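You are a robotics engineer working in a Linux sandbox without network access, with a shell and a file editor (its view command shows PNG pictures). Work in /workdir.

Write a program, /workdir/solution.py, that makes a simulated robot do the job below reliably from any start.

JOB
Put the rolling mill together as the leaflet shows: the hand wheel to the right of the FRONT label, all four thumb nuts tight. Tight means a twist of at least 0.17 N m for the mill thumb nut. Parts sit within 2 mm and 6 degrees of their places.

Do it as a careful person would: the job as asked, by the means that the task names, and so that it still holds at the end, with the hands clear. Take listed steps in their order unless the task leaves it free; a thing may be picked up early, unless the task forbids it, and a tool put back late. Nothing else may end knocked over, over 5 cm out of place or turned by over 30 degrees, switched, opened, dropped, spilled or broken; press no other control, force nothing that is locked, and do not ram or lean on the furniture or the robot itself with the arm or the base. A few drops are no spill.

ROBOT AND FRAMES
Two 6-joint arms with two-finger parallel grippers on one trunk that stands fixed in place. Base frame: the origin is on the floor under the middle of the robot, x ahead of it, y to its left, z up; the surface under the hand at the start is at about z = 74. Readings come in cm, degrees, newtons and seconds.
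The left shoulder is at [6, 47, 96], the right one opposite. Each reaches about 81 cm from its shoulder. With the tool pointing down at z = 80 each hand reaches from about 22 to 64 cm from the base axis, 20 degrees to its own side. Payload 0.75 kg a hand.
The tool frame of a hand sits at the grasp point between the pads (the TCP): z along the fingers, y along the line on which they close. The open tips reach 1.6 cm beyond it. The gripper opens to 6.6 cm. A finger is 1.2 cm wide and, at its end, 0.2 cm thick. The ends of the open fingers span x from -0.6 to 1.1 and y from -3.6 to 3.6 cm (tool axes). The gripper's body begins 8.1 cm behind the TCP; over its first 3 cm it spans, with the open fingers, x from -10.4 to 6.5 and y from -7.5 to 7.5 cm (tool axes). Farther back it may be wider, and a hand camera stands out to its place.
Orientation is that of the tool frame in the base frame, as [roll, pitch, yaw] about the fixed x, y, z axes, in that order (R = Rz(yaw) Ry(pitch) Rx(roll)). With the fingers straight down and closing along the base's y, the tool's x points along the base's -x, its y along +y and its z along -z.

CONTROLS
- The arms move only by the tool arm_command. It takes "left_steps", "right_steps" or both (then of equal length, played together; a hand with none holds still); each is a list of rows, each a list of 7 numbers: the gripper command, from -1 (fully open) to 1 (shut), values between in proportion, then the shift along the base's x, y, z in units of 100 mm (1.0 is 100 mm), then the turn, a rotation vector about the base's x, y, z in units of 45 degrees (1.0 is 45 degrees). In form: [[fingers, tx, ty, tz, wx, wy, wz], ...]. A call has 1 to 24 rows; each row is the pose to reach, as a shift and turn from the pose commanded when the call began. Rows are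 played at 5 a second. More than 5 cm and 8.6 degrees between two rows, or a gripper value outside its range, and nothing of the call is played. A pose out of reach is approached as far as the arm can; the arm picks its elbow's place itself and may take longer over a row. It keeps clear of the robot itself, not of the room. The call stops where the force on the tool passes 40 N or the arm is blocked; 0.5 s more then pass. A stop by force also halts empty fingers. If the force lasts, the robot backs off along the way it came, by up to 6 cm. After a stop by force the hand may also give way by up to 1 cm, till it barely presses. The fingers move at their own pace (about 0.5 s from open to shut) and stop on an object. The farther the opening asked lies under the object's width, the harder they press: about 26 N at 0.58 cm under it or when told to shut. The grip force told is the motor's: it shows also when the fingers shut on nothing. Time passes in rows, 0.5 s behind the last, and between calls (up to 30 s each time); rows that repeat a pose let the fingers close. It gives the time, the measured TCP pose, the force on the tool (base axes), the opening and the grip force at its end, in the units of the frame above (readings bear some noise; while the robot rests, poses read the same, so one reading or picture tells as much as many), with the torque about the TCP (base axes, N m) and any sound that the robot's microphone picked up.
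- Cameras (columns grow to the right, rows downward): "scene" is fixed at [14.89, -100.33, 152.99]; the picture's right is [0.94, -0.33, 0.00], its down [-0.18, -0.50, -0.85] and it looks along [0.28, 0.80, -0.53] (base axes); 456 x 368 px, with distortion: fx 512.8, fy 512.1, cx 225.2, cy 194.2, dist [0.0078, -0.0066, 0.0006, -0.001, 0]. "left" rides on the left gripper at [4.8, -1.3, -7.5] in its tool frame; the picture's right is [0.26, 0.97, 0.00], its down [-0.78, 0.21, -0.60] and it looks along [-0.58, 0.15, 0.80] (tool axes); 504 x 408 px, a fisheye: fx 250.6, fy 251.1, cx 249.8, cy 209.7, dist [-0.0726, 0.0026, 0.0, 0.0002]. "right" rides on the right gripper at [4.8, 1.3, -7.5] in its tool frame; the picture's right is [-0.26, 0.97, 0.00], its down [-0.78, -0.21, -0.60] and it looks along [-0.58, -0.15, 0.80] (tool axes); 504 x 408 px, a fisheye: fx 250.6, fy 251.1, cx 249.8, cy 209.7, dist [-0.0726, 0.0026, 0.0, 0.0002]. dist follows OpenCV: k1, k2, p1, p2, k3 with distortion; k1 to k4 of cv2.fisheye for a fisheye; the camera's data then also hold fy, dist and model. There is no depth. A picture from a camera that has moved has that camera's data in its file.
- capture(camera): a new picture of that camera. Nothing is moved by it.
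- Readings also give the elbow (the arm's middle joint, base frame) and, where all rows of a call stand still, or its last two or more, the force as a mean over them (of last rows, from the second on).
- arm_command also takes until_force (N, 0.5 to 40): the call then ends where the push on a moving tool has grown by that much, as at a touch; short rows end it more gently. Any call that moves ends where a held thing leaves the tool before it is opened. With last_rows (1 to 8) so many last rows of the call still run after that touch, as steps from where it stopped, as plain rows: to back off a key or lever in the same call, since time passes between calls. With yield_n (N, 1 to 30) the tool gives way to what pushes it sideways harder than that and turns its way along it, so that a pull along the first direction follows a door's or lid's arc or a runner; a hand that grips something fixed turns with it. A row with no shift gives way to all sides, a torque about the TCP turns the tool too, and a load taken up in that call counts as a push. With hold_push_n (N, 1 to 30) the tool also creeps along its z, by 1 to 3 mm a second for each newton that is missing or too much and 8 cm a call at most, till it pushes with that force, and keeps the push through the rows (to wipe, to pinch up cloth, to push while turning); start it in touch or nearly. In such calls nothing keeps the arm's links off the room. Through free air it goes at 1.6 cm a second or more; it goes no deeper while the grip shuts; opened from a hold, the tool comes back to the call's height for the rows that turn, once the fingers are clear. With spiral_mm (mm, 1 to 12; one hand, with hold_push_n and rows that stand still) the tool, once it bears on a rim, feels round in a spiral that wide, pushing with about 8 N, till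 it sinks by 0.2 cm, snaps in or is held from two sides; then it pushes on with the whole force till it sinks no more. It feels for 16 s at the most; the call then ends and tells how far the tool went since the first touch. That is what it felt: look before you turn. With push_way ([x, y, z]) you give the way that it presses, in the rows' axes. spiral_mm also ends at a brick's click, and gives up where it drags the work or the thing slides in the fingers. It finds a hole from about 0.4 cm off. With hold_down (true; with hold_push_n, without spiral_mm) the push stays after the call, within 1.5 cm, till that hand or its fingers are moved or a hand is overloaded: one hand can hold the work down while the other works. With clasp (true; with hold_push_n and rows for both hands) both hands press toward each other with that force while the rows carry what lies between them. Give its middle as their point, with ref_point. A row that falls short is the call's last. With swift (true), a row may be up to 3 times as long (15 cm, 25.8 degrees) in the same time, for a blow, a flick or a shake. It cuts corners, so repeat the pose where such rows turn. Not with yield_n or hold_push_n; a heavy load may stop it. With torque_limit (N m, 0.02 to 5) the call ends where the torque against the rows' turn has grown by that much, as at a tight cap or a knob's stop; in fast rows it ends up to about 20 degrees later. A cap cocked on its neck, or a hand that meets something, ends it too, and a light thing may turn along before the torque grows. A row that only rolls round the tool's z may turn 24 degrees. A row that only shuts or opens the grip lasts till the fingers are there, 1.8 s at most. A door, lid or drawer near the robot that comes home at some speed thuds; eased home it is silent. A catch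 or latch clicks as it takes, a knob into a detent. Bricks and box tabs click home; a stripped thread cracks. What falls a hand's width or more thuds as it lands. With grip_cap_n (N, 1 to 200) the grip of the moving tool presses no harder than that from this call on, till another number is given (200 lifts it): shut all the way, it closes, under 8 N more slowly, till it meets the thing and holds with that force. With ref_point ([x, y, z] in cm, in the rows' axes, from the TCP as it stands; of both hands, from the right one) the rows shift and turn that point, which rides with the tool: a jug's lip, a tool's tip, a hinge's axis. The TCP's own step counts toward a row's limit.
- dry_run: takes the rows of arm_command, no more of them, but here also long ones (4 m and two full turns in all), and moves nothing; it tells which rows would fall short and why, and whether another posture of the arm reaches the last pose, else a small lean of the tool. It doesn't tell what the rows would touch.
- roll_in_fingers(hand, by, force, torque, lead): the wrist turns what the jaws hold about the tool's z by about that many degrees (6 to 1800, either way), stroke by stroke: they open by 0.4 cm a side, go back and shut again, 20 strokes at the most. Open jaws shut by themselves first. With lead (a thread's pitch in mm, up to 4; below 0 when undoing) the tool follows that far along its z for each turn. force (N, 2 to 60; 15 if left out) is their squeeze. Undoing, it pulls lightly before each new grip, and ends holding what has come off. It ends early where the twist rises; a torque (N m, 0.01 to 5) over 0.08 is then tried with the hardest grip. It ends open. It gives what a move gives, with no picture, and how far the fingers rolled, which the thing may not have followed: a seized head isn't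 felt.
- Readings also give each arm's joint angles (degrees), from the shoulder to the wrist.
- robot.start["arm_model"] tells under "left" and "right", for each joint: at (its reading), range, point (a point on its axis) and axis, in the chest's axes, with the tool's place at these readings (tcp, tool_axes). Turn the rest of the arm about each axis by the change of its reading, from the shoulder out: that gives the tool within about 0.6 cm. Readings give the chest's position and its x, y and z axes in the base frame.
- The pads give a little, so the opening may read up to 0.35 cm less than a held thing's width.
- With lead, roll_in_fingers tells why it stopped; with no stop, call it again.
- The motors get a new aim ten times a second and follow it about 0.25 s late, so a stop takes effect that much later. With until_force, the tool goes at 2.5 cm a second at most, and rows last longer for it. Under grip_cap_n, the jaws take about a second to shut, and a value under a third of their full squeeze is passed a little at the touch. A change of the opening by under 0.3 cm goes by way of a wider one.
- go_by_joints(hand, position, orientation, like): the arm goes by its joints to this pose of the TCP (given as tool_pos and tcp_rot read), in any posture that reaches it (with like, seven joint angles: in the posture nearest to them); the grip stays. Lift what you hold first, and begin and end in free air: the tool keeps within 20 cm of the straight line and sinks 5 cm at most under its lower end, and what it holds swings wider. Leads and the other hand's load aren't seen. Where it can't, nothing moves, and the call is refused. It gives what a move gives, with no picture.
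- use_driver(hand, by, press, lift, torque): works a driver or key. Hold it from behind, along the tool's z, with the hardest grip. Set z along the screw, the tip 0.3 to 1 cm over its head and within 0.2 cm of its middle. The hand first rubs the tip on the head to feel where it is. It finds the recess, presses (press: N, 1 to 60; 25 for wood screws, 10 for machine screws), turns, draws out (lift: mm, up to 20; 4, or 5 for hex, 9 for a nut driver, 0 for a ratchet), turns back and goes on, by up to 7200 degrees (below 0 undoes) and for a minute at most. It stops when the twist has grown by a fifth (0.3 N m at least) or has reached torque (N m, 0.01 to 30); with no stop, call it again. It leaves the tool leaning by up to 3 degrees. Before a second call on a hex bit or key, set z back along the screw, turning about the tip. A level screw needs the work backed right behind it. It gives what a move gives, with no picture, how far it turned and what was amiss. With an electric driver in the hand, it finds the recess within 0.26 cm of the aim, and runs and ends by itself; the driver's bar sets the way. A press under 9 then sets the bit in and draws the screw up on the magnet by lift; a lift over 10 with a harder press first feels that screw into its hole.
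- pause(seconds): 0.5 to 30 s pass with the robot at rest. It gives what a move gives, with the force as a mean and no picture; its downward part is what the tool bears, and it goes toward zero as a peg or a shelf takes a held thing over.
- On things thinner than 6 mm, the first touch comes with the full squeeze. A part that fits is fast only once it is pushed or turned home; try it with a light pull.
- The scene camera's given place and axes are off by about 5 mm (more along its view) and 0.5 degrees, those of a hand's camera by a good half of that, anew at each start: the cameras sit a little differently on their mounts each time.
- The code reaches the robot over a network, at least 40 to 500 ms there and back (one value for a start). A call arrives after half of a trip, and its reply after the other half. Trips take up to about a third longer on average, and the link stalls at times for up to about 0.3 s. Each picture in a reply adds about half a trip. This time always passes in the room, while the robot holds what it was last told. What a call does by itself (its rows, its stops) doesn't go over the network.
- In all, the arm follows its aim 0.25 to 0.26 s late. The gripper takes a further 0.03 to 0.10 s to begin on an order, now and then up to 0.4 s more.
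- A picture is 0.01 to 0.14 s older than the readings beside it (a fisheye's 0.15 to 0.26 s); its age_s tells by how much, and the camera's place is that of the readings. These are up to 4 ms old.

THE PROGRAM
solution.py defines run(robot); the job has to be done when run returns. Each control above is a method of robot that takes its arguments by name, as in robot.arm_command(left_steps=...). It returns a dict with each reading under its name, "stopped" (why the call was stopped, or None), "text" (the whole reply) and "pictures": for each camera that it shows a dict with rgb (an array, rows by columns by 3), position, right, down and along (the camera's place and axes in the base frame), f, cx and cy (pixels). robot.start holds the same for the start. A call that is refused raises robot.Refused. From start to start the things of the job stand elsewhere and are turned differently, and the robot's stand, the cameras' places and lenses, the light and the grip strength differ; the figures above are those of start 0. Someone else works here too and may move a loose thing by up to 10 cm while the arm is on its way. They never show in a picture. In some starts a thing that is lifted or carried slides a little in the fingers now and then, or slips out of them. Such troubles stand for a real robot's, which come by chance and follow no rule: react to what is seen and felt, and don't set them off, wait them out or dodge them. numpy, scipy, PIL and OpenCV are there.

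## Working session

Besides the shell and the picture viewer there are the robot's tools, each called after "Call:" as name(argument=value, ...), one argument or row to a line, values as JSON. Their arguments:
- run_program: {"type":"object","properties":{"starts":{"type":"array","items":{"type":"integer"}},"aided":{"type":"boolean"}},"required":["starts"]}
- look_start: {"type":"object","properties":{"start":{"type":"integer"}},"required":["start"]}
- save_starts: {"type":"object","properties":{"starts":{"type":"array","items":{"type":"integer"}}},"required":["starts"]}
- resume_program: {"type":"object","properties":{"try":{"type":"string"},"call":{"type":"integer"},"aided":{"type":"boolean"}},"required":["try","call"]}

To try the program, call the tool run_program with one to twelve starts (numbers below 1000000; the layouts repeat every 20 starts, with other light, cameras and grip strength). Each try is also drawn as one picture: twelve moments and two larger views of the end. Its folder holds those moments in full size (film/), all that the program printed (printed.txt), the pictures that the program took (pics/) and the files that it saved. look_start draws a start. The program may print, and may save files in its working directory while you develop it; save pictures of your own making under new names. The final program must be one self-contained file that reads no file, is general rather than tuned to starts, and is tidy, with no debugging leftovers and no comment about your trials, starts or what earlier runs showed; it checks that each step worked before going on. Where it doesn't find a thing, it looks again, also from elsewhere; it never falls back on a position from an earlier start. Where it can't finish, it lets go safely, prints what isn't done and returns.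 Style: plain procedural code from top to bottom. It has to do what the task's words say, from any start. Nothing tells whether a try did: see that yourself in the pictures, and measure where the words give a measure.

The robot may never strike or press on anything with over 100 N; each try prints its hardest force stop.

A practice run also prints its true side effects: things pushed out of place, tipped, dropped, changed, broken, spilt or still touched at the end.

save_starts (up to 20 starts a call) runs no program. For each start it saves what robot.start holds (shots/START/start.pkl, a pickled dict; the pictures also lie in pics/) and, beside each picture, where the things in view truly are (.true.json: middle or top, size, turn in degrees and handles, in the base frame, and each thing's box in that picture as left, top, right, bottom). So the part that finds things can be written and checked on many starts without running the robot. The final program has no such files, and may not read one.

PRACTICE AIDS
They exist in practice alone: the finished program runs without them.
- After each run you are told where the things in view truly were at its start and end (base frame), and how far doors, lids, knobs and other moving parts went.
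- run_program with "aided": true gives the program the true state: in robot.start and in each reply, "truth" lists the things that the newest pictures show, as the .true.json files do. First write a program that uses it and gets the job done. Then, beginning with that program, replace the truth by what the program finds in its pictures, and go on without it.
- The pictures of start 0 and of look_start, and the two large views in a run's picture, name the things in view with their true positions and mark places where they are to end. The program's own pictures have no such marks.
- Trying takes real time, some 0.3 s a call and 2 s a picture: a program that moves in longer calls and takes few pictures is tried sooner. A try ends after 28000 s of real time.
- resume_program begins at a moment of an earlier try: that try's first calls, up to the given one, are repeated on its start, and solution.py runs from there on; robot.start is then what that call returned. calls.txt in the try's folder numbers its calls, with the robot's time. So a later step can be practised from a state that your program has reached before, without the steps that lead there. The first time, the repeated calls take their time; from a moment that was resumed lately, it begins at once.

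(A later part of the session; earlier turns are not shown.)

```bash
cd /workdir/src && cat p6_room.py p7_sight.py p8_find.py
```

```text
# ---------------------------------------------------------------- keeping clear of things

FINGER = [faces_of(solid).astype(np.float32) for solid in finger_solids(0)[::2]]
HOUSINGS = [box((-2.6, 2.6), (-7.5, 7.5), (-11, -7.6)), box((-3.6, 3.6), (-4, 4), (-22, -8.1)),
            box((-10.4, 0), (-3.2, 3.2), (-14.5, -9.3)), box((2, 6.8), (-3, 3), (-9.5, -7.7))]
HAND_CORNERS = np.vstack([blade[:4] for blade in finger_solids(3.5)[:2]] + HOUSINGS)


def nearest(points, faces):
    """Roughly the least distance from points to convex solids, negative inside."""
    planes = np.vstack(faces).astype(np.float32)
    first = np.cumsum([0] + [len(f) for f in faces[:-1]])
    return np.maximum.reduceat(planes[:, :3] @ points.T.astype(np.float32) + planes[:, 3:], first).min(initial=9.0)


def obstacles(without=None):
    """Points on everything that stands on the bench."""
    standing = [part for part in parts if part is not without and not part['hand']]
    return np.vstack([np.zeros((0, 3))] + [apply(part['pose'], SHAPES[part['kind']]['cloud']) for part in standing])


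def inside_board(points):
    """How far points lie inside the edge of the board, seen from above."""
    flat = apply(inv(state['home']), points)[..., :2]
    return np.minimum(flat - BOARD_SPAN[:, 0], BOARD_SPAN[:, 1] - flat).min(-1)


def floor_under(points):
    """The height of the robot's stand, the board or the table."""
    return np.where(points[..., 0] < STAND_FRONT, STAND, np.where(inside_board(points) > -0.4, BOARD, TABLE))


def headroom(tools):
    """How far the hand is above what is under it, for a tool pose or an array of them."""
    corners = HAND_CORNERS @ tools[..., :3, :3].swapaxes(-1, -2) + tools[..., None, :3, 3]
    return (corners[..., 2] - floor_under(corners)).min(-1)


def clearance(tools, gaps, points):
    """Room between points and the fingers, body and camera of the hand, for a tool pose or an array of them."""
    tools, gaps = np.reshape(tools, (-1, 4, 4)).astype(np.float32), np.reshape(gaps, (-1, 1))
    away, room = length(points - tools[:, :3, 3].mean(0)), np.full(len(tools), 3.0)
    far, local = (tools[:, :3, :3].swapaxes(1, 2) @ (np.float32(chosen).T - tools[:, :3, 3:])
                  for chosen in (points[(away > 5) & (away < 24)][::2], points[away < 10]))
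    for corners in np.float32(HOUSINGS):
        outside = abs(far - corners.mean(0)[:, None]) - np.ptp(corners, axis=0)[:, None] / 2
        room = np.minimum(room, outside.max(1).min(1, initial=3.0))
    local[:, 1] = abs(local[:, 1]) - gaps / 2
    near = np.nonzero((abs(local[:, 0]) < 5) & (abs(local[:, 1] - 1.3) < 3.6) & (abs(local[:, 2] + 3) < 7))
    distances = np.full(local[:, 0].shape, 3.0, np.float32)
    distances[near] = np.minimum(*((f[:, :3] @ local[near[0], :, near[1]].T + f[:, 3:]).max(0) for f in FINGER))
    return np.minimum(room, distances.min(1, initial=3.0))


def travel(hand, T):
    """Goes up, across as low as is clear, and down to the tool pose T."""
    start, points, load = tool(hand), obstacles(), arms[hand]['load']

    def clear(q):
        S = tool_at(hand, q)
        if load and nearest(apply(inv(S @ load['held']), points), SHAPES[load['kind']]['faces']) < 2.0:
            return False
        return clearance(S, OPEN, points)[0] > 2.0 and S[2, 3] > BOARD + 5

    for level in range(81, 103, 3):
        a, b = (raised(S, max(0, level - S[2, 3])) for S in (start, T))
        across = rows_between(hand, joints_at(hand, a), joints_at(hand, b), 2.5)
        if all(clear(q) for q in across[:-1]):
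            break
    up, down = (line_of(hand, S, E, 3.5) if abs(S - E).max() > 0.1 else [] for S, E in ((start, a), (b, T)))
    follow(hand, up + across[-1:] + down)


def park(hand):
    T = hanging(hand, SHOULDER[hand] + [25, 3 * SIDE[hand], 3])
    if length((tool(hand) - T)[:3, 3]) > 4:
        travel(hand, T)


# ---------------------------------------------------------------- seeing where things are

def look(hand):
    view = make_view(hand, state['robot'].capture(camera=hand)['pictures'][hand], joints(hand), gap_of(hand))
    arms[hand]['lens'] = view['lens']
    view['n'] = BASE[0] + len(LOG)  # dev
    return view


def camera_of(view):
    return tool_at(view['hand'], view['q']) @ arms[view['hand']]['eye']


def screens_in(view, things):
    back = inv(camera_of(view))
    return [f for thing in things for f in faces_in(back @ thing['pose'], SHAPES[thing['kind']]['faces'])]


def neighbours(point, without=None):
    """The things that may stand in the way of a view of a point."""
    return [part for part in parts if part is not without and part['kind'] != 'board'
            and length(part['pose'][:2, 3] - point[:2]) < (9 if part['seat'] is None else 25)]


def locate(view, kind, guess, slack, radius=0.0, others=()):
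    """Fits a part that lies within radius of a guessed pose, perhaps behind other things."""
    camera, form, screens = camera_of(view), SHAPES[kind], screens_in(view, others)
    seen = inv(camera) @ guess
    starts = [seen] + [match(view, form, seen, radius, screens)[1]] if radius else [seen]
    reaches = (12, 7, 4, 3, 2) if radius > 1 and length(form['corners']).max() > 5 else (6, 4, 3, 2)
    result = max((fit(view, form, seen, slack, screens, reaches, start) for start in starts), key=lambda r: r['score'])
    DRAW.append(({'rgb': view['rgb'], 'lens': view['lens'], 'n': view.get('n')}, result))  # dev
    return {**result, 'pose': camera @ result['pose']}


def calibrate_arms(sightings, mill):
    """Finds the arms' errors and the pose of the frame, which stands level on the board, from views of it."""
    spread = np.tile(np.r_[np.array([0.7, 0.5, 0.5, 2, 2, 2]) * DEG, 0.5, 0.5, 0.5], 2)
    for _ in range(4):
        rows = [np.eye(18, 21) / spread[:, None]]
        wanted = [-np.r_[arms['left']['error'], arms['right']['error']] / spread]
        for hand, q, seen, slack in sightings:
            miss, rates = miss_of(hand, q, mill @ inv(seen), seen[:3, 3])
            J = np.zeros((6, 21))
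            J[:, np.arange(9) + 9 * (hand == 'right')], J[:, 18:] = np.c_[rates, np.eye(6, 3)], -np.eye(6)[:, [0, 1, 5]]
            W = np.linalg.inv(np.linalg.cholesky(slack + slack_of(0.06, 0.12))) @ np.kron(np.eye(2), mill[:3, :3].T)
            W = W / (1 + np.sum((W @ miss) ** 2) / 12) ** 0.25
            rows.append(W @ J)
            wanted.append(W @ miss)
        step = np.linalg.lstsq(np.vstack(rows), np.concatenate(wanted), rcond=None)[0]
        arms['left']['error'], arms['right']['error'] = arms['left']['error'] + step[:9], arms['right']['error'] + step[9:18]
        mill = pose(mill[:3, 3] + [*step[18:20], 0], turn(Z * step[20]) @ mill[:3, :3])
    state['residual'] = np.std(np.concatenate(wanted))  # dev
    return mill


# ---------------------------------------------------------------- finding the parts

COUNTS = {'wheel': 1, 'yoke': 1, 'handle': 1, 'gear': 2, 'cap': 2, 'bronze': 2, 'nut': 4, 'double': 2, 'roller': 1}
# For each kind: its telltale paint, the height over the table and the spread at which that shows, and where on it.
SIGNS = {'frame': (GREEN, 2.0, 4.0, 0), 'wheel': (RED, 4.0, 1.0, -7), 'roller': (STEEL, 4.0, 2.0, 0),
         'yoke': (GREEN, 2.0, 3.5, 0), 'handle': (RED, 4.0, 1.8, 0), 'gear': (IRON, 1.5, 1.5, 0),
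         'cap': (BLUE, 2.0, 1.0, 0), 'bronze': (BRONZE, 1.4, 1.0, 0), 'double': (BRASS, 2.0, 1.0, 0),
         'nut': (BRASS, 1.6, 0.8, 0)}
# The turn about its upright axis, in degrees, after which a part looks the same again.
PERIODS = {'frame': 180, 'wheel': 360, 'roller': 180, 'yoke': 180, 'handle': 180, 'gear': 22.5, 'cap': 180,
           'bronze': 180, 'double': 180, 'nut': 15}
BLOCKS = ('bronze', 'double', 'cap')
ROLLERS = ('wheel', 'roller')
FALLEN = [turn(w * DEG) for w in (90 * X, 90 * Y, 180 * X)]
BENCH = np.stack(np.meshgrid(np.arange(20, 80, 0.4), np.arange(-50, 66, 0.4), indexing='ij'), -1)


def shown(view, points, others=()):
    """Pixels of points in a view, and how well it shows them: not at all if hidden, the better the nearer."""
    seen = apply(inv(camera_of(view)), points)
    pixels = project(view['lens'], seen)
    column, row = np.clip(pixels.round().astype(int), 0, np.array(view['clear'].shape[::-1]) - 1).T
    worth = view['clear'][row, column] * (length(seen) < 48) * np.minimum(22 / length(seen), 1.5) ** 3
    worth[worth > 0] *= ~hidden(seen[worth > 0], view['fingers'] + screens_in(view, others))
    return pixels, worth


def spots_of(views, kind, others):
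    """Places on the bench where the views agree on a part's paint, the likeliest first."""
    paint, height, spread, _ = SIGNS[kind]
    points = np.insert(BENCH, 2, TABLE + height, 2)
    votes, total = 0, 0.15
    for view in views:
        if 'worth' not in view:
            coarse = np.insert(BENCH[1::3, 1::3], 2, TABLE + 2, 2)
            worth = shown(view, coarse.reshape(-1, 3), others[:1])[1].reshape(coarse.shape[:2])
            view['worth'] = cv2.resize(worth, BENCH.shape[1::-1])
        pixels = project(view['lens'], apply(inv(camera_of(view)), points))
        votes, total = votes + view['worth'] * read_pixels(paint_map(view, paint, False), pixels), total + view['worth']
    votes = votes / total / 255
    for other in others:
        corners = (apply(other['pose'], 1.1 * SHAPES[other['kind']]['corners'])[:, :2] - BENCH[0, 0]) / 0.4
        cv2.fillConvexPoly(votes, cv2.convexHull(corners[:, ::-1].round().astype(np.int32)), 0)
    votes = cv2.GaussianBlur(votes, (0, 0), spread / 0.4)
    reach = np.minimum(*(length(BENCH - SHOULDER[hand][:2]) for hand in SIDE))
    peaks = (votes == cv2.dilate(votes, np.ones((11, 11)))) & (votes > 0.04) & (reach < 77)
    return points[peaks][np.argsort(-votes[peaks])]


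def stances(kind, fallen=False):
    """The ways in which a part may lie, as rotations."""
    step = 7.5 if kind == 'gear' else 15
    leans = [np.eye(3)] + [turn(20 * DEG * w) for w in (X, -X, Y, -Y) if kind in BLOCKS]
    if not fallen:
        return [turn(Z * yaw * DEG) @ R for R in leans for yaw in np.arange(0, PERIODS[kind], step)]
    return [turn(Z * yaw * DEG) @ R for R in FALLEN[:2 if kind == 'double' else 3]
            for yaw in np.arange(0, PERIODS[kind] if kind == 'double' or R[2, 2] < -0.5 else 360, 15)]


def refine_over(views, kind, T, slack, others):
    """Fits a part to several views in turn. Returns its pose and how well they bear it out."""
    scores = []
    for view in views + views:
        camera = camera_of(view)
        result = fit(view, SHAPES[kind], inv(camera) @ T, slack, screens_in(view, others),
                     (5, 3, 2) if len(scores) < len(views) else (2,))
        T, slack = camera @ result['pose'], result['slack'] + slack_of(0.1, 0.5)
        scores.append(result['score'])
    return np.mean(scores[len(views):]), T


def recognise(views, kind, spot, rotations, others):
    """The best pose of a part at a spot, out of the given rotations, and its score."""
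    around = spot + 1.5 * SIGNS[kind][2] * np.array([X, -X, Y, -Y, 0 * Z])
    worth = [np.prod(shown(view, around, others)[1] + 0.02) for view in views]
    views = [views[k] for k in np.argsort(worth)[::-1][:3] if worth[k] >= 1e-4 * max(worth)]
    camera, screens, tries = camera_of(views[0]), screens_in(views[0], others), []
    radius = 3.5 if kind == 'roller' else 0.5 + 0.6 * SIGNS[kind][2]
    for R in rotations:
        height = SIGNS[kind][1] if kind in ROLLERS else 0.6 - (SHAPES[kind]['corners'] @ R[2]).min()
        guess = pose((*spot[:2], TABLE + height), R) @ pose(-SIGNS[kind][3] * Y)
        score, seen = match(views[0], SHAPES[kind], inv(camera) @ guess, radius, screens)
        ray = camera[:3, :3] @ seen[:3, 3]
        tries.append((score, pose(camera[:3, 3] + ray * (guess[2, 3] - camera[2, 3]) / ray[2], R)))
    tries = sorted(tries, key=lambda t: -t[0])[:2 + len(tries) // 20]
    return max((refine_over(views, kind, T, slack_of(0.6, 10), others) for _, T in tries), key=lambda t: t[0])


def grounded(kind, T):
    """The pose of a part that seems to be just over or under the ground, moved onto it."""
    points = apply(T, SHAPES[kind]['cloud'])
    gap = (points[:, 2] - np.where(inside_board(points) > 0.3, BOARD, TABLE)).min()
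    return raised(T, -gap) if abs(gap) < 0.6 and kind not in ROLLERS else T


def overlap(a, b):
    """Whether two parts would take up the same room."""
    return any(nearest(apply(inv(p['pose']) @ q['pose'], SHAPES[q['kind']]['cloud']), SHAPES[p['kind']]['faces']) < -0.3
               for p, q in ((a, b), (b, a)))


def new_part(kind, T, seat=None):
    return {'kind': kind, 'pose': T, 'seat': seat, 'hand': None}


def forget(part):
    parts[:] = [other for other in parts if other is not part]


def identify(views, kind, spot):
    """The score and pose of a part at a spot, upright or fallen over."""
    others = neighbours(spot)
    score, T = recognise(views, kind, spot, stances(kind), others)
    if kind in BLOCKS and score < 0.55 or kind in ('nut', 'gear') and score < 0.3 and state['dropped']:
        fallen_score, fallen = recognise(views, kind, spot, stances(kind, True), others)
        if fallen_score > score + 0.04:
            return fallen_score - 0.04, fallen
    return score, T


def look_at(point, radius, views=()):
    """Takes a view of all within a radius of a point, from another side than the given views."""
    points, others, choices = obstacles(), neighbours(point), []
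    around = point + radius * np.array([X, -X, Y, -Y, 0 * Z]) + Z
    hand = min(SIDE, key=lambda h: length(point - SHOULDER[h]))
    fingers = faces_in(inv(arms[hand]['eye']), map(faces_of, finger_solids(OPEN)))
    inward = unit((SHOULDER[hand] - point) * [1, 1, 0])
    for back, rise, lean, spin in itertools.product((-3, 2, 7, 14), (4, 8, 13), (0, 20, 35), range(-120, 121, 40)):
        T = hanging(hand, point + back * inward + (radius + rise) * Z, lean, spin)
        view = {**arms[hand], 'hand': hand, 'q': joints_at(hand, T), 'fingers': fingers}
        if within_limits(view['q']) and min(headroom(T), clearance(T, OPEN, points)[0]) > 2.0:
            apart = min([length((camera_of(view) - camera_of(other))[:3, 3]) for other in views] + [8])
            worth = shown(view, around, others)[1] * unit(apply(inv(camera_of(view)), around))[:, 2] ** 3
            choices.append((np.prod(worth + 0.01) ** 0.2 * (1 + apart) ** 2, T))
    if not choices:
        raise Trouble('there is no place to look from')
    park(OTHER[hand])
    arms[hand]['gap'] = OPEN
    travel(hand, max(choices, key=lambda choice: choice[0])[1])
    return look(hand)


def missing(kind):
    return COUNTS[kind] - sum(part['kind'] == kind for part in parts)


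def find_parts(views, closer):
    """Adds the missing parts that the views show. With closer, doubtful spots get a closer look."""
    for kind in filter(missing, COUNTS):
        known = [part for part in parts if part['kind'] != 'board']
        spots = [*apply(state['home'], CRADLES[:1])] * (kind == 'roller')
        spots += [spot for spot in spots_of(views, kind, known) if inside_board(spot) > -22]
        for spot in spots[:missing(kind) + (1 if closer else 4)]:
            if not missing(kind):
                break
            close = [look_at(spot, 3)] if closer else []
            score, T = identify(close + [look_at(spot, 3, close)] if closer else views, kind, spot)
            note('  find', kind, closer, round(score, 2), brief(T))  # dev
            part = new_part(kind, grounded(kind, T))
            if score > (0.28 if closer else 0.33) and not any(overlap(part, other) for other in neighbours(spot)):
                parts.append(part)


def spot_frame(views):
    """The pose of the frame, but for a half turn."""
    tries = [recognise([view], 'frame', spot, stances('frame'), ()) for spot in spots_of(views, 'frame', [])[:2]
             for view in sorted(views, key=lambda v: -np.count_nonzero(shown(v, SHAPES['frame']['cloud'] + spot)[1]))[:3]]
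    score, T = max(tries, key=lambda t: t[0], default=(0, None))
    note('spot frame', round(score, 2))  # dev
    if score < 0.25:
        raise Trouble('the frame was not found')
    return pose((*T[:2, 3], BOARD), turn(Z * heading(T[:, 0])))


def facing(T, way):
    """A pose or its half turn, whichever has its x nearer to a direction."""
    return T if T[:3, 0] @ way > 0 else T @ spun(np.pi * Z)


def find_frame(views):
    """Finds the frame, and with its help the errors of the arms."""
    mill, sightings = spot_frame(views), []
    for view in sorted(views, key=lambda v: -shown(v, apply(mill, SHAPES['frame']['cloud']))[1].sum()):
        found = locate(view, 'frame', mill, slack_of(1.5, 4), 2.4)
        if found['score'] > 0.35 and found['count'] > 40:
            seen = inv(tool_at(view['hand'], view['q'])) @ found['pose']
            sightings.append((view['hand'], view['q'], seen, found['slack']))
            mill = calibrate_arms(sightings, mill)
    note('frame', len(sightings), round(state['residual'], 2), brief(mill))  # dev
    if any(sum(sighting[0] == hand for sighting in sightings) < 3 for hand in SIDE):
        raise Trouble('the frame was not seen well enough')
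    return mill


def colours_at(views, points, others):
    """The colours that the views show at points."""
    pairs = [shown(view, points, others) for view in views]
    return np.vstack([read_pixels(view['rgb'], pixels[None])[0][worth > 0] for view, (pixels, worth) in zip(views, pairs)])


def label_side(mill):
    """The frame's pose with the FRONT label, which is lighter than the paint beside it, at its front."""
    mill = facing(mill, X)
    hand = min(SIDE, key=lambda h: length(mill[:3, 3] - SHOULDER[h]))
    park(OTHER[hand])
    travel(hand, mill @ pose((-15, 0, 16), turn(160 * DEG * Y)))
    view = look(hand)
    label, beside = (colours_at([view], apply(mill, [(-6.3, s * y, 0.6) for y in np.linspace(*ys, 10) for s in (1, -1)]), ())
                     for ys in ((0.2, 2.6), (3.7, 6.5)))
    note('label', len(label), len(beside), label[:, 0].mean() / beside[:, 0].mean())  # dev
    bare = min(len(label), len(beside)) > 5 and label[:, 0].mean() < 1.15 * beside[:, 0].mean()
    return mill @ spun(np.pi * Z) if bare else mill


# Tool position, lean and spin of the left hand for the views of the bench. The right hand mirrors them.
ROUND = (((36, 43, 96), -5, 0), ((51, 42, 96), 0, 50), ((59, 27, 97), 15, 70), ((46, 27, 95), -8, 20),
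         ((49, 13, 96), 12, -30), ((52, 9, 95), 25, 120), ((40, 8, 95), 0, 0), ((32, 14, 95), -10, -40),
         ((33, 28, 95), -12, 30))


def look_round(extra_spin=0):
    views = []
    for hand, side in SIDE.items():
        park(OTHER[hand])
        arms[hand]['gap'] = OPEN
        for position, lean, spin in ROUND:
            travel(hand, hanging(hand, np.array(position) * [1, -side, 1], lean, -side * (spin + extra_spin)))
            views.append(look(hand))
    return views


def survey():
    """Calibrates cameras and arms, and finds the frame and the loose parts."""
    parts.clear()
    for hand in SIDE:
        park(hand)
        shots = []
        for gap in (1.3, 3.3, OPEN):
            set_gap(hand, gap)
            shots.append((state['robot'].capture(camera=hand)['pictures'][hand], gap_of(hand)))
        arms[hand].update(eye=calibrate_eye(hand, shots), error=np.zeros(9))
    views = look_round(-15 * state['troubles'] % 45)
    state['home'] = label_side(find_frame(views))
    parts.extend([new_part('frame', state['home'], pose()), new_part('board', state['home'])])
    move_mill(state['home'])
    bare = apply(state['home'], [(x, y, 0) for x in np.arange(-17, 12, 1.5) for y in (-14, -12, -10, 10, 12)])
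    for hand in SIDE:
        colours = colours_at([view for view in views if view['hand'] == hand], bare, parts[:1])
        unclipped = colours[:, 0] <= max(240, np.percentile(colours[:, 0], 15))
        arms[hand]['tint'] = np.median(tint_of(colours[unclipped]), 0)
    for view in views:
        view['paints'].clear()
        del view['worth']
    find_parts(views, False)
    find_parts(views, True)


def find_below(views, kind, tops):
    """Adds a part if the views show it about at one of some poses or straight below that."""
    others = neighbours(tops[0][:3, 3])
    camera, screens = camera_of(views[0]), screens_in(views[0], others)
    tries = [match(views[0], SHAPES[kind], inv(camera) @ raised(T, -drop), 1.0, screens)
             for T in tops for drop in np.arange(0, T[2, 3] - TABLE, 0.5)]
    score, T = max((refine_over(views, kind, camera @ seen, slack_of(0.3, 6), others)
                    for _, seen in sorted(tries, key=lambda t: -t[0])[:5]), key=lambda t: t[0])
    note('below', kind, round(score, 2), brief(T))  # dev
    if score > 0.36 and not any(overlap(new_part(kind, T), other) for other in others
                                if other['kind'] not in ('frame', 'yoke', 'gear') or other['kind'] == kind):
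        parts.append(new_part(kind, T))


def search(kind, seat):
    """Looks for a part that is not where it was: first around that place, then all over the bench."""
    if kind in state['last seen']:
        T = state['last seen'][kind]
        on_mill = length((T - state['work'])[:2, 3]) < 8
        point, radius = np.r_[T[:2, 3], BOARD + 11 * on_mill], 2 + SIGNS[kind][2] + state['troubles'] % 3
        views = [look_at(point, radius)]
        views.append(look_at(point, radius + 4, views))
        find_below(views, kind, [T] + [state['work'] @ raised(seat, 3)] * int(on_mill))
        find_parts(views, False)
    if missing(kind):
        views = look_round(-20)
        find_parts(views, False)
        find_parts(views, True)
    if missing(kind):
        raise Trouble(f'a {kind} was not found')
```

```bash
cd /workdir/src && cat p9_plan.py pb_run.py x2.py
```

```text
# ---------------------------------------------------------------- choosing grips
# A grip is the pose of the tool in a part's own axes. Where no one grip suits both the place where a part lies
# and its seat, the part is set down on the way and gripped anew, by either hand.

PLAY, LET_GO = 1.5, 0.6
REGRIP_COST = 4.0


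def pinches(kind):
    """Where the fingertips may close on a part: point, closing direction, width, cost, and whether it will do to mount it."""
    def around(count):
        return [turn(Z * np.pi * k / count)[0] for k in range(count)]

    if kind in BLOCKS:
        heights = {'bronze': (-0.35,), 'double': (0.4, -0.4), 'cap': (0.5,)}[kind]
        return [(z * Z, Y, 2.45, 0, True) for z in heights] + [((SHAPES[kind]['corners'][:, 2].max() - 0.9) * Z, X, 3.0, 1, False)]
    if kind in ROLLERS:
        return [(R @ (0, -0.7 * (kind == 'wheel'), -0.5), R @ X, 3.0, 0, True) for R in (turn(a * DEG * Y) for a in range(-30, 31, 6))]
    return {'yoke': [(-1.7 * Z, X, 3.0, 0, True), (-1.12 * Z, X, 3.0, 1, True)]
            + [(0 * Z, axis, 0.7, 5, False) for axis in around(6)],
            'nut': [(-0.25 * Z, axis, 2.35, 0, True) for axis in around(8)],
            'gear': [(0.2 * Z, axis, 2.0, 0, True) for axis in around(8)],
            'handle': [(-0.7 * Z, turn(a * DEG * Z) @ Y, 1.6, abs(a) / 10, not a) for a in (0, -20, 20)],
            'frame': [(np.array([-3.9, y, 4.0]), Y, 1.8, 0, True) for y in (4.2, -4.2)]}[kind]


def rough_pinches(kind):
    """Pinches askew and off the middle, for a part that lies awkwardly."""
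    chance, rows = np.random.default_rng(1), pinches(kind)
    for point, axis, width, cost, _ in rows * (300 // len(rows)):
        skew, shift = (np.cross(axis, chance.uniform(-size, size, 3)) for size in (24 * DEG, 0.2 * width))
        if nearest(np.array([point + shift]), [faces_of(SHAPES[kind]['corners'])]) < -0.35:
            yield point + shift, turn(skew) @ axis, width + 1.6 * length(skew), cost + 1 + 5 * length(skew) + 3 * length(shift), False


@functools.cache
def grips_of(kind, source=pinches):
    """All grips on a part, with their widths, their costs and whether they will do to mount it."""
    rows = []
    for point, axis, width, cost, exact in source(kind):
        for closing, angle in itertools.product((axis, -axis), np.arange(0, 360, 5)):
            along = turn(closing * angle * DEG) @ unit(closing * closing[2] - Z)
            rows.append((pose(point, np.c_[np.cross(closing, along), closing, along]) @ pose(-TIPS), width, cost, exact))
    grips, widths, costs, exact = (np.array(column) for column in zip(*rows))
    room = np.concatenate([clearance(grips[k:k + 999], widths[k:k + 999] + PLAY, SHAPES[kind]['cloud'])
                           for k in range(0, len(grips), 999)])
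    return [column[room > 0.1] for column in (grips, widths, costs + 4 * np.maximum(0.4 - room, 0), exact)]


def reach_costs(hand, tools, easy_lean):
    """How awkward each of an array of tool poses is, leaving aside other things: infinitely so if out of reach."""
    costs = np.full(len(tools), np.inf)
    wrists = tools[:, :3, 3] - HAND * tools[:, :3, 2] - SHOULDER[hand]
    down = np.flatnonzero((tools[:, 2, 2] < -0.45) & (length(wrists) < 61.5))
    if len(down):
        T = tools[down]
        q, above = joints_at(hand, T), joints_at(hand, raised(T, 4))
        room = headroom(T)
        cost = ((np.pi - tilt_of(T)) / (easy_lean * DEG)) ** 2 + 0.5 * (q[:, 5] / np.pi) ** 2 + 3 * np.maximum(0.35 - room, 0)
        cost += 1.5 * ~within_limits(q, np.array([5, 2.5, 10, 10, 8, 15]))
        costs[down] = np.where(within_limits(q) & within_limits(above, -3) & (room > 0), cost, np.inf)
    return costs


def footprint(kind, T):
    return apply(T, SHAPES[kind]['cloud'])[:, :2]


def is_small(part):
    """Whether a part is loose and easily moved out of the way."""
    return part['seat'] is None and part['kind'] not in ('board', 'yoke', *ROLLERS)


def lying(kind, spot, R):
    """The pose of a part that touches the ground at a spot."""
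    return pose((*spot[:2], floor_under(spot) - (SHAPES[kind]['corners'] @ R[2]).min()), R)


def rests_for(part, rotations, mill):
    """Places on the board, or on the bench beside it, where a part can be set down, with their costs."""
    corners = SHAPES[part['kind']]['corners']
    radius = length(corners[:, :2]).max()
    spots = apply(state['home'], [(x, y, 0) for x in np.arange(0.75 * radius - 18, 10, 1.5) for y in np.arange(-28, 43, 1.5)])
    costs = 0.02 * (length(spots - part['pose'][:3, 3]) + length(spots - mill[:3, 3]))
    room = cKDTree(state['lane']).query(spots[:, :2])[0] - radius
    for other in parts:
        if other is not part:
            apart = cKDTree(footprint(other['kind'], other['pose'])).query(spots[:, :2])[0] - radius
            yields = (apart < 1.2) & (is_small(other) and not is_small(part))
            costs, room = costs + REGRIP_COST * yields, np.where(yields, room, np.minimum(room, apart))
    costs += 0.6 * np.maximum(4 - room, 0)
    free = (room > 1.4 - 0.1 * radius) & ((inside_board(spots) > 0.75 * radius + 1.2) | (inside_board(spots) < -radius - 0.8))
    chosen = []
    for k in np.argsort(costs):
        if free[k] and all(length(spots[k] - spots[j]) > 4 for j in chosen):
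            chosen.append(k)
    return [(lying(part['kind'], spots[k], R), costs[k] + 2 * (abs(R[2]).max() < 0.99)) for k in chosen[:40] for R in rotations]


def lyings(part):
    """The rotations in which to set a part down: upright, or leaning a little as it does. One that has fallen over
    may need to lie on another side first."""
    sides, up = [np.eye(3)], part['pose'][2, :3]
    if tilt_of(part['pose']) > 15 * DEG and part['kind'] not in ('yoke', 'handle', *ROLLERS):
        sides.append(turn(22 * DEG * unit(np.cross(up, Z))))
    if tilt_of(part['pose']) > 50 * DEG:
        sides += FALLEN[:2] + [R.T for R in FALLEN]
    return [turn(Z * yaw * DEG) @ R for R in sides for yaw in np.arange(0, 360, 30)]


def mill_before(kind, T):
    """Points on the mill at T as it is just before the last part of a kind goes in."""
    last = max(k for k, step in enumerate(STEPS) if step[0] == kind)
    built = [('frame', pose())] + [(step[0], step[1][0]) for step in STEPS[:last]]
    return np.vstack([apply(T @ seat, SHAPES[name]['cloud']) for name, seat in built])


def pick_costs(part, grips, widths, own, points=None):
    """How awkward each grip is on a part as it lies, for the better hand."""
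    costs = np.minimum(*(reach_costs(hand, part['pose'] @ grips, 35) for hand in SIDE)) + own
    usable = np.argsort(costs)[:1500]
    room = np.zeros(len(costs))
    room[usable] = clearance(part['pose'] @ grips[usable], widths[usable] + PLAY, obstacles(part) if points is None else points)
    return costs + np.where(room > 0.05, 4 * np.maximum(0.6 - room, 0), np.inf)


def hemmed_in(part, mill):
    """Whether the mill, standing about there, would make a part much harder to pick up."""
    nearer = pose(unit((part['pose'] - mill)[:3, 3] * [1, 1, 0])) @ mill
    beside, alone = (pick_costs(part, *grips_of(part['kind'])[:3], points).min()
                     for points in (mill_before(part['kind'], nearer), np.zeros((0, 3))))
    return beside > alone + 0.3


def plan(part, seats, mill, aside=False, rough=False):
    """The hand, the grip, its width and the pose to bring a part to next, and the seat if that pose is one of the seats.

    mill is where the mill will stand by then. With aside, the part is only to be set down out of the way."""
    kind = part['kind']
    grips, widths, own, exact = grips_of(kind)
    if rough:
        more = grips_of(kind, rough_pinches)
        best = np.argsort(pick_costs(part, *more[:3]))[:300]
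        grips, widths, own, exact = (np.concatenate([a, b[best]]) for a, b in zip(grips_of(kind), more))
    hands, count = list(SIDE), len(grips)
    points = obstacles(part)
    later = np.vstack([points, mill_before(kind, mill)]) if aside else points

    def costs_at(T, easy_lean):
        return np.concatenate([reach_costs(hand, T @ grips, easy_lean) + own / 2 for hand in hands]).astype(np.float32)

    def check(k):
        around = later if k else points
        if k > len(seats):
            around = around[length(around - places[k][:3, 3]) > length(SHAPES[kind]['corners']).max()]
        usable = np.flatnonzero(costs[k] < np.inf)
        gaps = widths[usable % count] + (LET_GO if 0 < k <= len(seats) else PLAY)
        room = clearance(places[k] @ grips[usable % count], gaps, around)
        costs[k, usable] += np.where(room > 0.05, 4 * np.maximum(0.6 - room, 0), np.inf)
        checked.add(k)

    def cheapest():
        """The cost of the best chain of moves, its first grip and its first goal."""
        while True:
            choices, onward = [], np.where(np.isnan(extras), 0, np.inf).astype(np.float32)
            for _ in range(4):
                total = costs + onward[:, None]
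                holding = total.min(0)
                choices.append((holding, total.argmin(0), (costs + holding).argmin(1)))
                onward = np.where(np.isnan(extras), np.inf, (costs + holding).min(1) + extras)
            totals = [(costs[0] + holding).min() for holding, _, _ in choices]
            moves = int(np.argmin(totals[aside:])) + aside
            chain = [0]
            for _, goals, best_grips in choices[moves::-1]:
                chain.append(goals[best_grips[chain[-1]]])
            if totals[moves] == np.inf or checked.issuperset(chain):
                return totals[moves], choices[moves][2][0], chain[1]
            check(next(k for k in chain if k not in checked))

    places = [part['pose']] + [mill @ seat for seat in seats]
    extras = np.float32([np.inf] + [np.nan] * len(seats))
    costs = np.array([costs_at(places[0], 35)] + [np.where(np.tile(exact, 2), costs_at(T, 18), np.inf) for T in places[1:]])
    checked = set(range(1, len(places))) if aside else set()
    cost, grip, goal = cheapest()
    if cost > REGRIP_COST + 1 + costs[0].min():
        rests = rests_for(part, lyings(part), mill)
        places += [T for T, _ in rests]
        extras = np.float32(np.r_[extras, [REGRIP_COST + extra for _, extra in rests]])
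        costs = np.vstack([costs] + [costs_at(T, 35) for T, _ in rests])
        cost, grip, goal = cheapest()
    note('plan', kind, brief(part['pose']), 'cost %.1f' % cost, hands[grip // count], 'seat' if goal <= len(seats) else brief(places[goal]), 'lean %.0f %.0f' % tuple(180 - tilt_of(places[k] @ grips[grip % count]) / DEG for k in (0, goal)), widths[grip % count], len(checked))  # dev
    if cost > (20 if is_small(part) else 40) and not rough:
        return plan(part, seats, mill, aside, True)
    if cost == np.inf:
        lose(part, 'cannot be gripped as it seems to lie')
    seat = seats[goal - 1] if goal <= len(seats) else None
    return hands[grip // count], grips[grip % count], widths[grip % count], places[goal], seat


def lane_to(T):
    """The ground that the frame passes over on its way to T."""
    base = footprint('frame', parts[0]['pose'])[SHAPES['frame']['cloud'][:, 2] < 0.3]
    return np.vstack([base + share * (T - parts[0]['pose'])[:2, 3] for share in np.linspace(0, 1, 12)])


def work_place():
    """The nearest place on the board where a hand can come straight down on every stud of the frame."""
    fixed = cKDTree(np.vstack([footprint(p['kind'], p['pose']) for p in parts if p['kind'] in ('board', *ROLLERS)]))
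    choices = []
    for x, y in itertools.product(np.arange(-14, 1), np.arange(-14, 15)):
        T = state['home'] @ pose((x, y, 0))
        studs = apply(T, np.insert(STUDS, 2, 0, 1))
        reach = min(length((studs - SHOULDER[hand])[:, :2]).max() for hand in SIDE)
        choices.append((5 * max(reach - 56.3, 0) + np.hypot(x, y), T))
    return next((T for _, T in sorted(choices, key=lambda c: c[0]) if fixed.query(lane_to(T))[0].min() > 1.8), state['home'])


def spins(position, count, axis=Z):
    return [pose(position, turn(axis * 2 * np.pi * k / count)) for k in range(count)]


def flips(seats):
    return seats + [seat @ spun(np.pi * X) for seat in seats]


# The steps of the leaflet: the part, the poses in the mill that are all the same to it, and the heights over them
# at which it may catch on the mill. A nut's seat here is where its thread takes.
STEPS = ([('bronze', spins((0, y, 4.2), 2), (7.1,)) for y in (-4.2, 4.2)]
         + [('wheel', [seat for seat in spins((0, 0, 4.95), 60, Y) if seat[2, 2] > 0.75], (6.6, 1.3))]
         + [('double', flips(spins((0, y, 6.52), 2)), (5.5, 1.3)) for y in (-4.2, 4.2)]
         + [('roller', [seat for seat in spins((0, 0, 8.05), 60, Y) if seat[2, 2] > 0.75], (3.5, 1.3))]
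         + [('cap', spins((0, y, 9.25), 2), (2.4, 1.3)) for y in (-4.2, 4.2)]
         + [('yoke', spins((0, 0, 11.87), 2), (2.2,))]
         + [('nut', spins((*stud, 12.7), 16), (0.7,)) for stud in STUDS]
         + [('gear', [seat @ spun(Z * np.pi / 16) for seat in spins((0, y, 12.5), 16)], (1.75,)) for y in (-4.2, 4.2)]
         + [('handle', spins((0, 0, 13.97), 4)[1::2], (1.75, 0.8))])


# ---------------------------------------------------------------- sliding the mill

def post_grip(goal):
    """The hand and the grip on a post with which to slide the mill to a goal. An arm is stiffest along its reach."""
    grips, widths, _, _ = grips_of('frame')
    choices = []
    for hand in SIDE:
        costs = ((np.pi - tilt_of(grips) - 45 * DEG) / (10 * DEG)) ** 2 + 2 * (grips[:, 1, 3] * SIDE[hand] > 0)
        for T in (state['work'], goal):
            points = np.vstack([apply(part['pose'] if part['seat'] is None else T @ part['seat'], SHAPES[part['kind']]['cloud'])
                                for part in parts])
            room = np.minimum(*(clearance(T @ grips @ pose(-back * Z), widths + PLAY, points) for back in (0, 4)))
            costs = costs + np.where(room > 0.4, 0, np.inf)
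            costs = costs + np.maximum(*(reach_costs(hand, T @ grips @ pose(-back * Z), 60) for back in (0, 5)))
        costs = costs - 20 * abs(unit((goal - state['work'])[:3, 3]) @ unit(goal[:3, 3] - SHOULDER[hand]))
        choices.append((costs.min(), hand, grips[costs.argmin()]))
    cost, hand, grip = min(choices, key=lambda choice: choice[0])
    note('post', cost, hand, brief(grip), 180 - tilt_of(grip) / DEG, [joints_at(hand, T @ grip) // DEG for T in (state['work'], goal)])  # dev
    if cost == np.inf:
        raise Trouble('there is no way to grip the frame')
    return hand, grip


def haul(hand, goal):
    """Brings the hand that holds the mill to a goal, with as much force as that takes. It bears some of the weight."""
    def rest():
        return (apply(goal, TIPS) - apply(tool(hand), TIPS)) * [1, 1, 0]

    way, effort = unit(rest()), 8.0
    for _ in range(40):
        before = rest()
        if before @ way < 0.6 or gap_of(hand) < 1.2:
            break
        course = unit(before - (before @ way - 5) * way)
        arms[hand]['force'] = effort * (course + LIFT * Z)
        if not follow(hand, [joints_at(hand, pose(0.2 * course - before) @ goal)], 1.0, free=False):
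            break
        note('  shove', rest()[:2], '%.2f' % (tool(hand) - goal)[2, 3], arms[hand]['force'], state['reading'][hand + '_force'], gap_of(hand))  # dev
        spare = 35 - length(state['reading'][hand + '_force'])
        effort = np.clip(effort + min(2 * (1.3 - (before - rest()) @ way), 0.4 * spare), 4, 32)
    arms[hand]['force'], T = 0 * Z, pose(-rest()) @ goal
    follow(hand, [joints_at(hand, T)], 1.5, free=False)
    return T


LIFT = 0.5


def shove(goal):
    """Slides the mill over the board to a goal."""
    clear_ground(lane_to(goal), goal)
    hand, grip = post_grip(goal)
    park(OTHER[hand])
    arms[hand]['gap'] = OPEN
    travel(hand, state['work'] @ grip @ pose(-5 * Z))
    see_mill(look(hand), 1.0)
    set_gap(hand, 1.8 + PLAY)
    slide(hand, state['work'] @ grip)
    settle(hand, state['work'] @ grip, TIPS, 0.15, 0.3)
    set_gap(hand, 0)
    move_mill(haul(hand, goal @ grip) @ inv(grip))
    set_gap(hand, 1.8 + PLAY)
    slide(hand, tool(hand) @ pose(-5 * Z), free=False)
    regain_aim(hand)
    set_gap(hand, OPEN)
    view = look(hand)
    see_mill(view, 2.0)
    see_mill(view)
    note('SHOVED', brief(state['work']), brief(goal))  # dev


def bring_mill(goal, near_enough):
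    if length((state['work'] - goal)[:2, 3]) > near_enough:
        shove(goal)
    if length((state['work'] - goal)[:2, 3]) > near_enough:
        raise Trouble('the mill did not slide far enough')


def fetch_mill():
    bring_mill(work_place(), 1.8)


def return_mill():
    bring_mill(state['home'], 3.5)


# ---------------------------------------------------------------- the job

def recover():
    """Brings both hands into free air, empty, and finds the mill if it has gone astray."""
    state['lane'] = state['lane'][:0]
    for hand, arm in arms.items():
        if not arm['load'] and arm['gap'] < 2:
            set_gap(hand, gap_of(hand) + 1)
        if tool(hand)[2, 3] < BOARD + 17:
            slide(hand, raised(tool(hand), min(8, BOARD + 18 - tool(hand)[2, 3])), 1.5, free=False)
        lose_aim(hand)
        if arm['load']:
            set_down(arm['load'], arm['load']['taken'])
    if state['astray']:
        move_mill(facing(spot_frame(look_round(-20)), state['work'][:3, 0]))
        state['astray'] = False


def attempt(action, *arguments):
    """Tries a step until it has worked. Tells whether it did."""
    for tries in range(6):
        try:
            if tries:
                recover()
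            action(*arguments)
            return True
        except (Trouble, state['robot'].Refused) as trouble:
            state['troubles'] += 1
            note('TROUBLE', trouble)  # dev
            print(f'Trying again, because {trouble}.')
    return False


def run(robot):
    state.update({'robot': robot, 'reading': robot.start, 'troubles': 0, 'dropped': False, 'astray': False,
                  'last seen': {}, 'lane': np.zeros((0, 2))})
    for hand in SIDE:
        arms[hand] = {'error': np.zeros(9), 'lags': FIRST_LAGS, 'gap': OPEN, 'load': None, 'force': 0 * Z,
                      'tint': BOARD_TINT}
        lose_aim(hand)
        regain_aim(hand)
    work(0)


def work(first):
    mounts = [(f'mounting a {step[0]}', mount, *step) for step in STEPS]
    nuts = [('tightening a nut', tighten, *STEPS[k]) for k in (9, 12, 10, 11)]
    jobs = [('finding the parts', survey), ('drawing the frame near', fetch_mill), *mounts[:-3], *nuts, *mounts[-3:],
            ('putting the mill back', return_mill)]
    for k, (_, *job) in enumerate(jobs):
        if k < first: continue  # dev
        if not attempt(*job):
            print('Not done: ' + ', '.join(name for name, *_ in jobs[k:]) + '.')
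            note('GAVE UP', k)  # dev
            attempt(recover)
            break
        checkpoint(k)  # dev
    else:
        print('The mill is assembled.')
    for hand in SIDE:
        attempt(park, hand)
from truth import layout,KIND
def brief(T): return np.r_[T[:3,3],turn_of(T[:3,:3])/DEG]
def true_pose(t):
    k=t['kind']; return pose(np.array(t['centre'])+(k=='wheel')*.9*Y,turn(Z*(t['yaw']+(0 if k in('gear','handle') else 90))*DEG))
def true_F(s): return np.array([t['centre'] for t in layout(s) if t['kind']=='roller'][0])-[8.7,21,3.1]
def true_of(part):
    t=min((t for t in state.get('truth') or () if KIND.get(t['name'])==part['kind']),key=lambda t:length(t['centre']-part['pose'][:3,3]),default=None)
    return t and (t['centre'],t['yaw'],t['tilt'])
```

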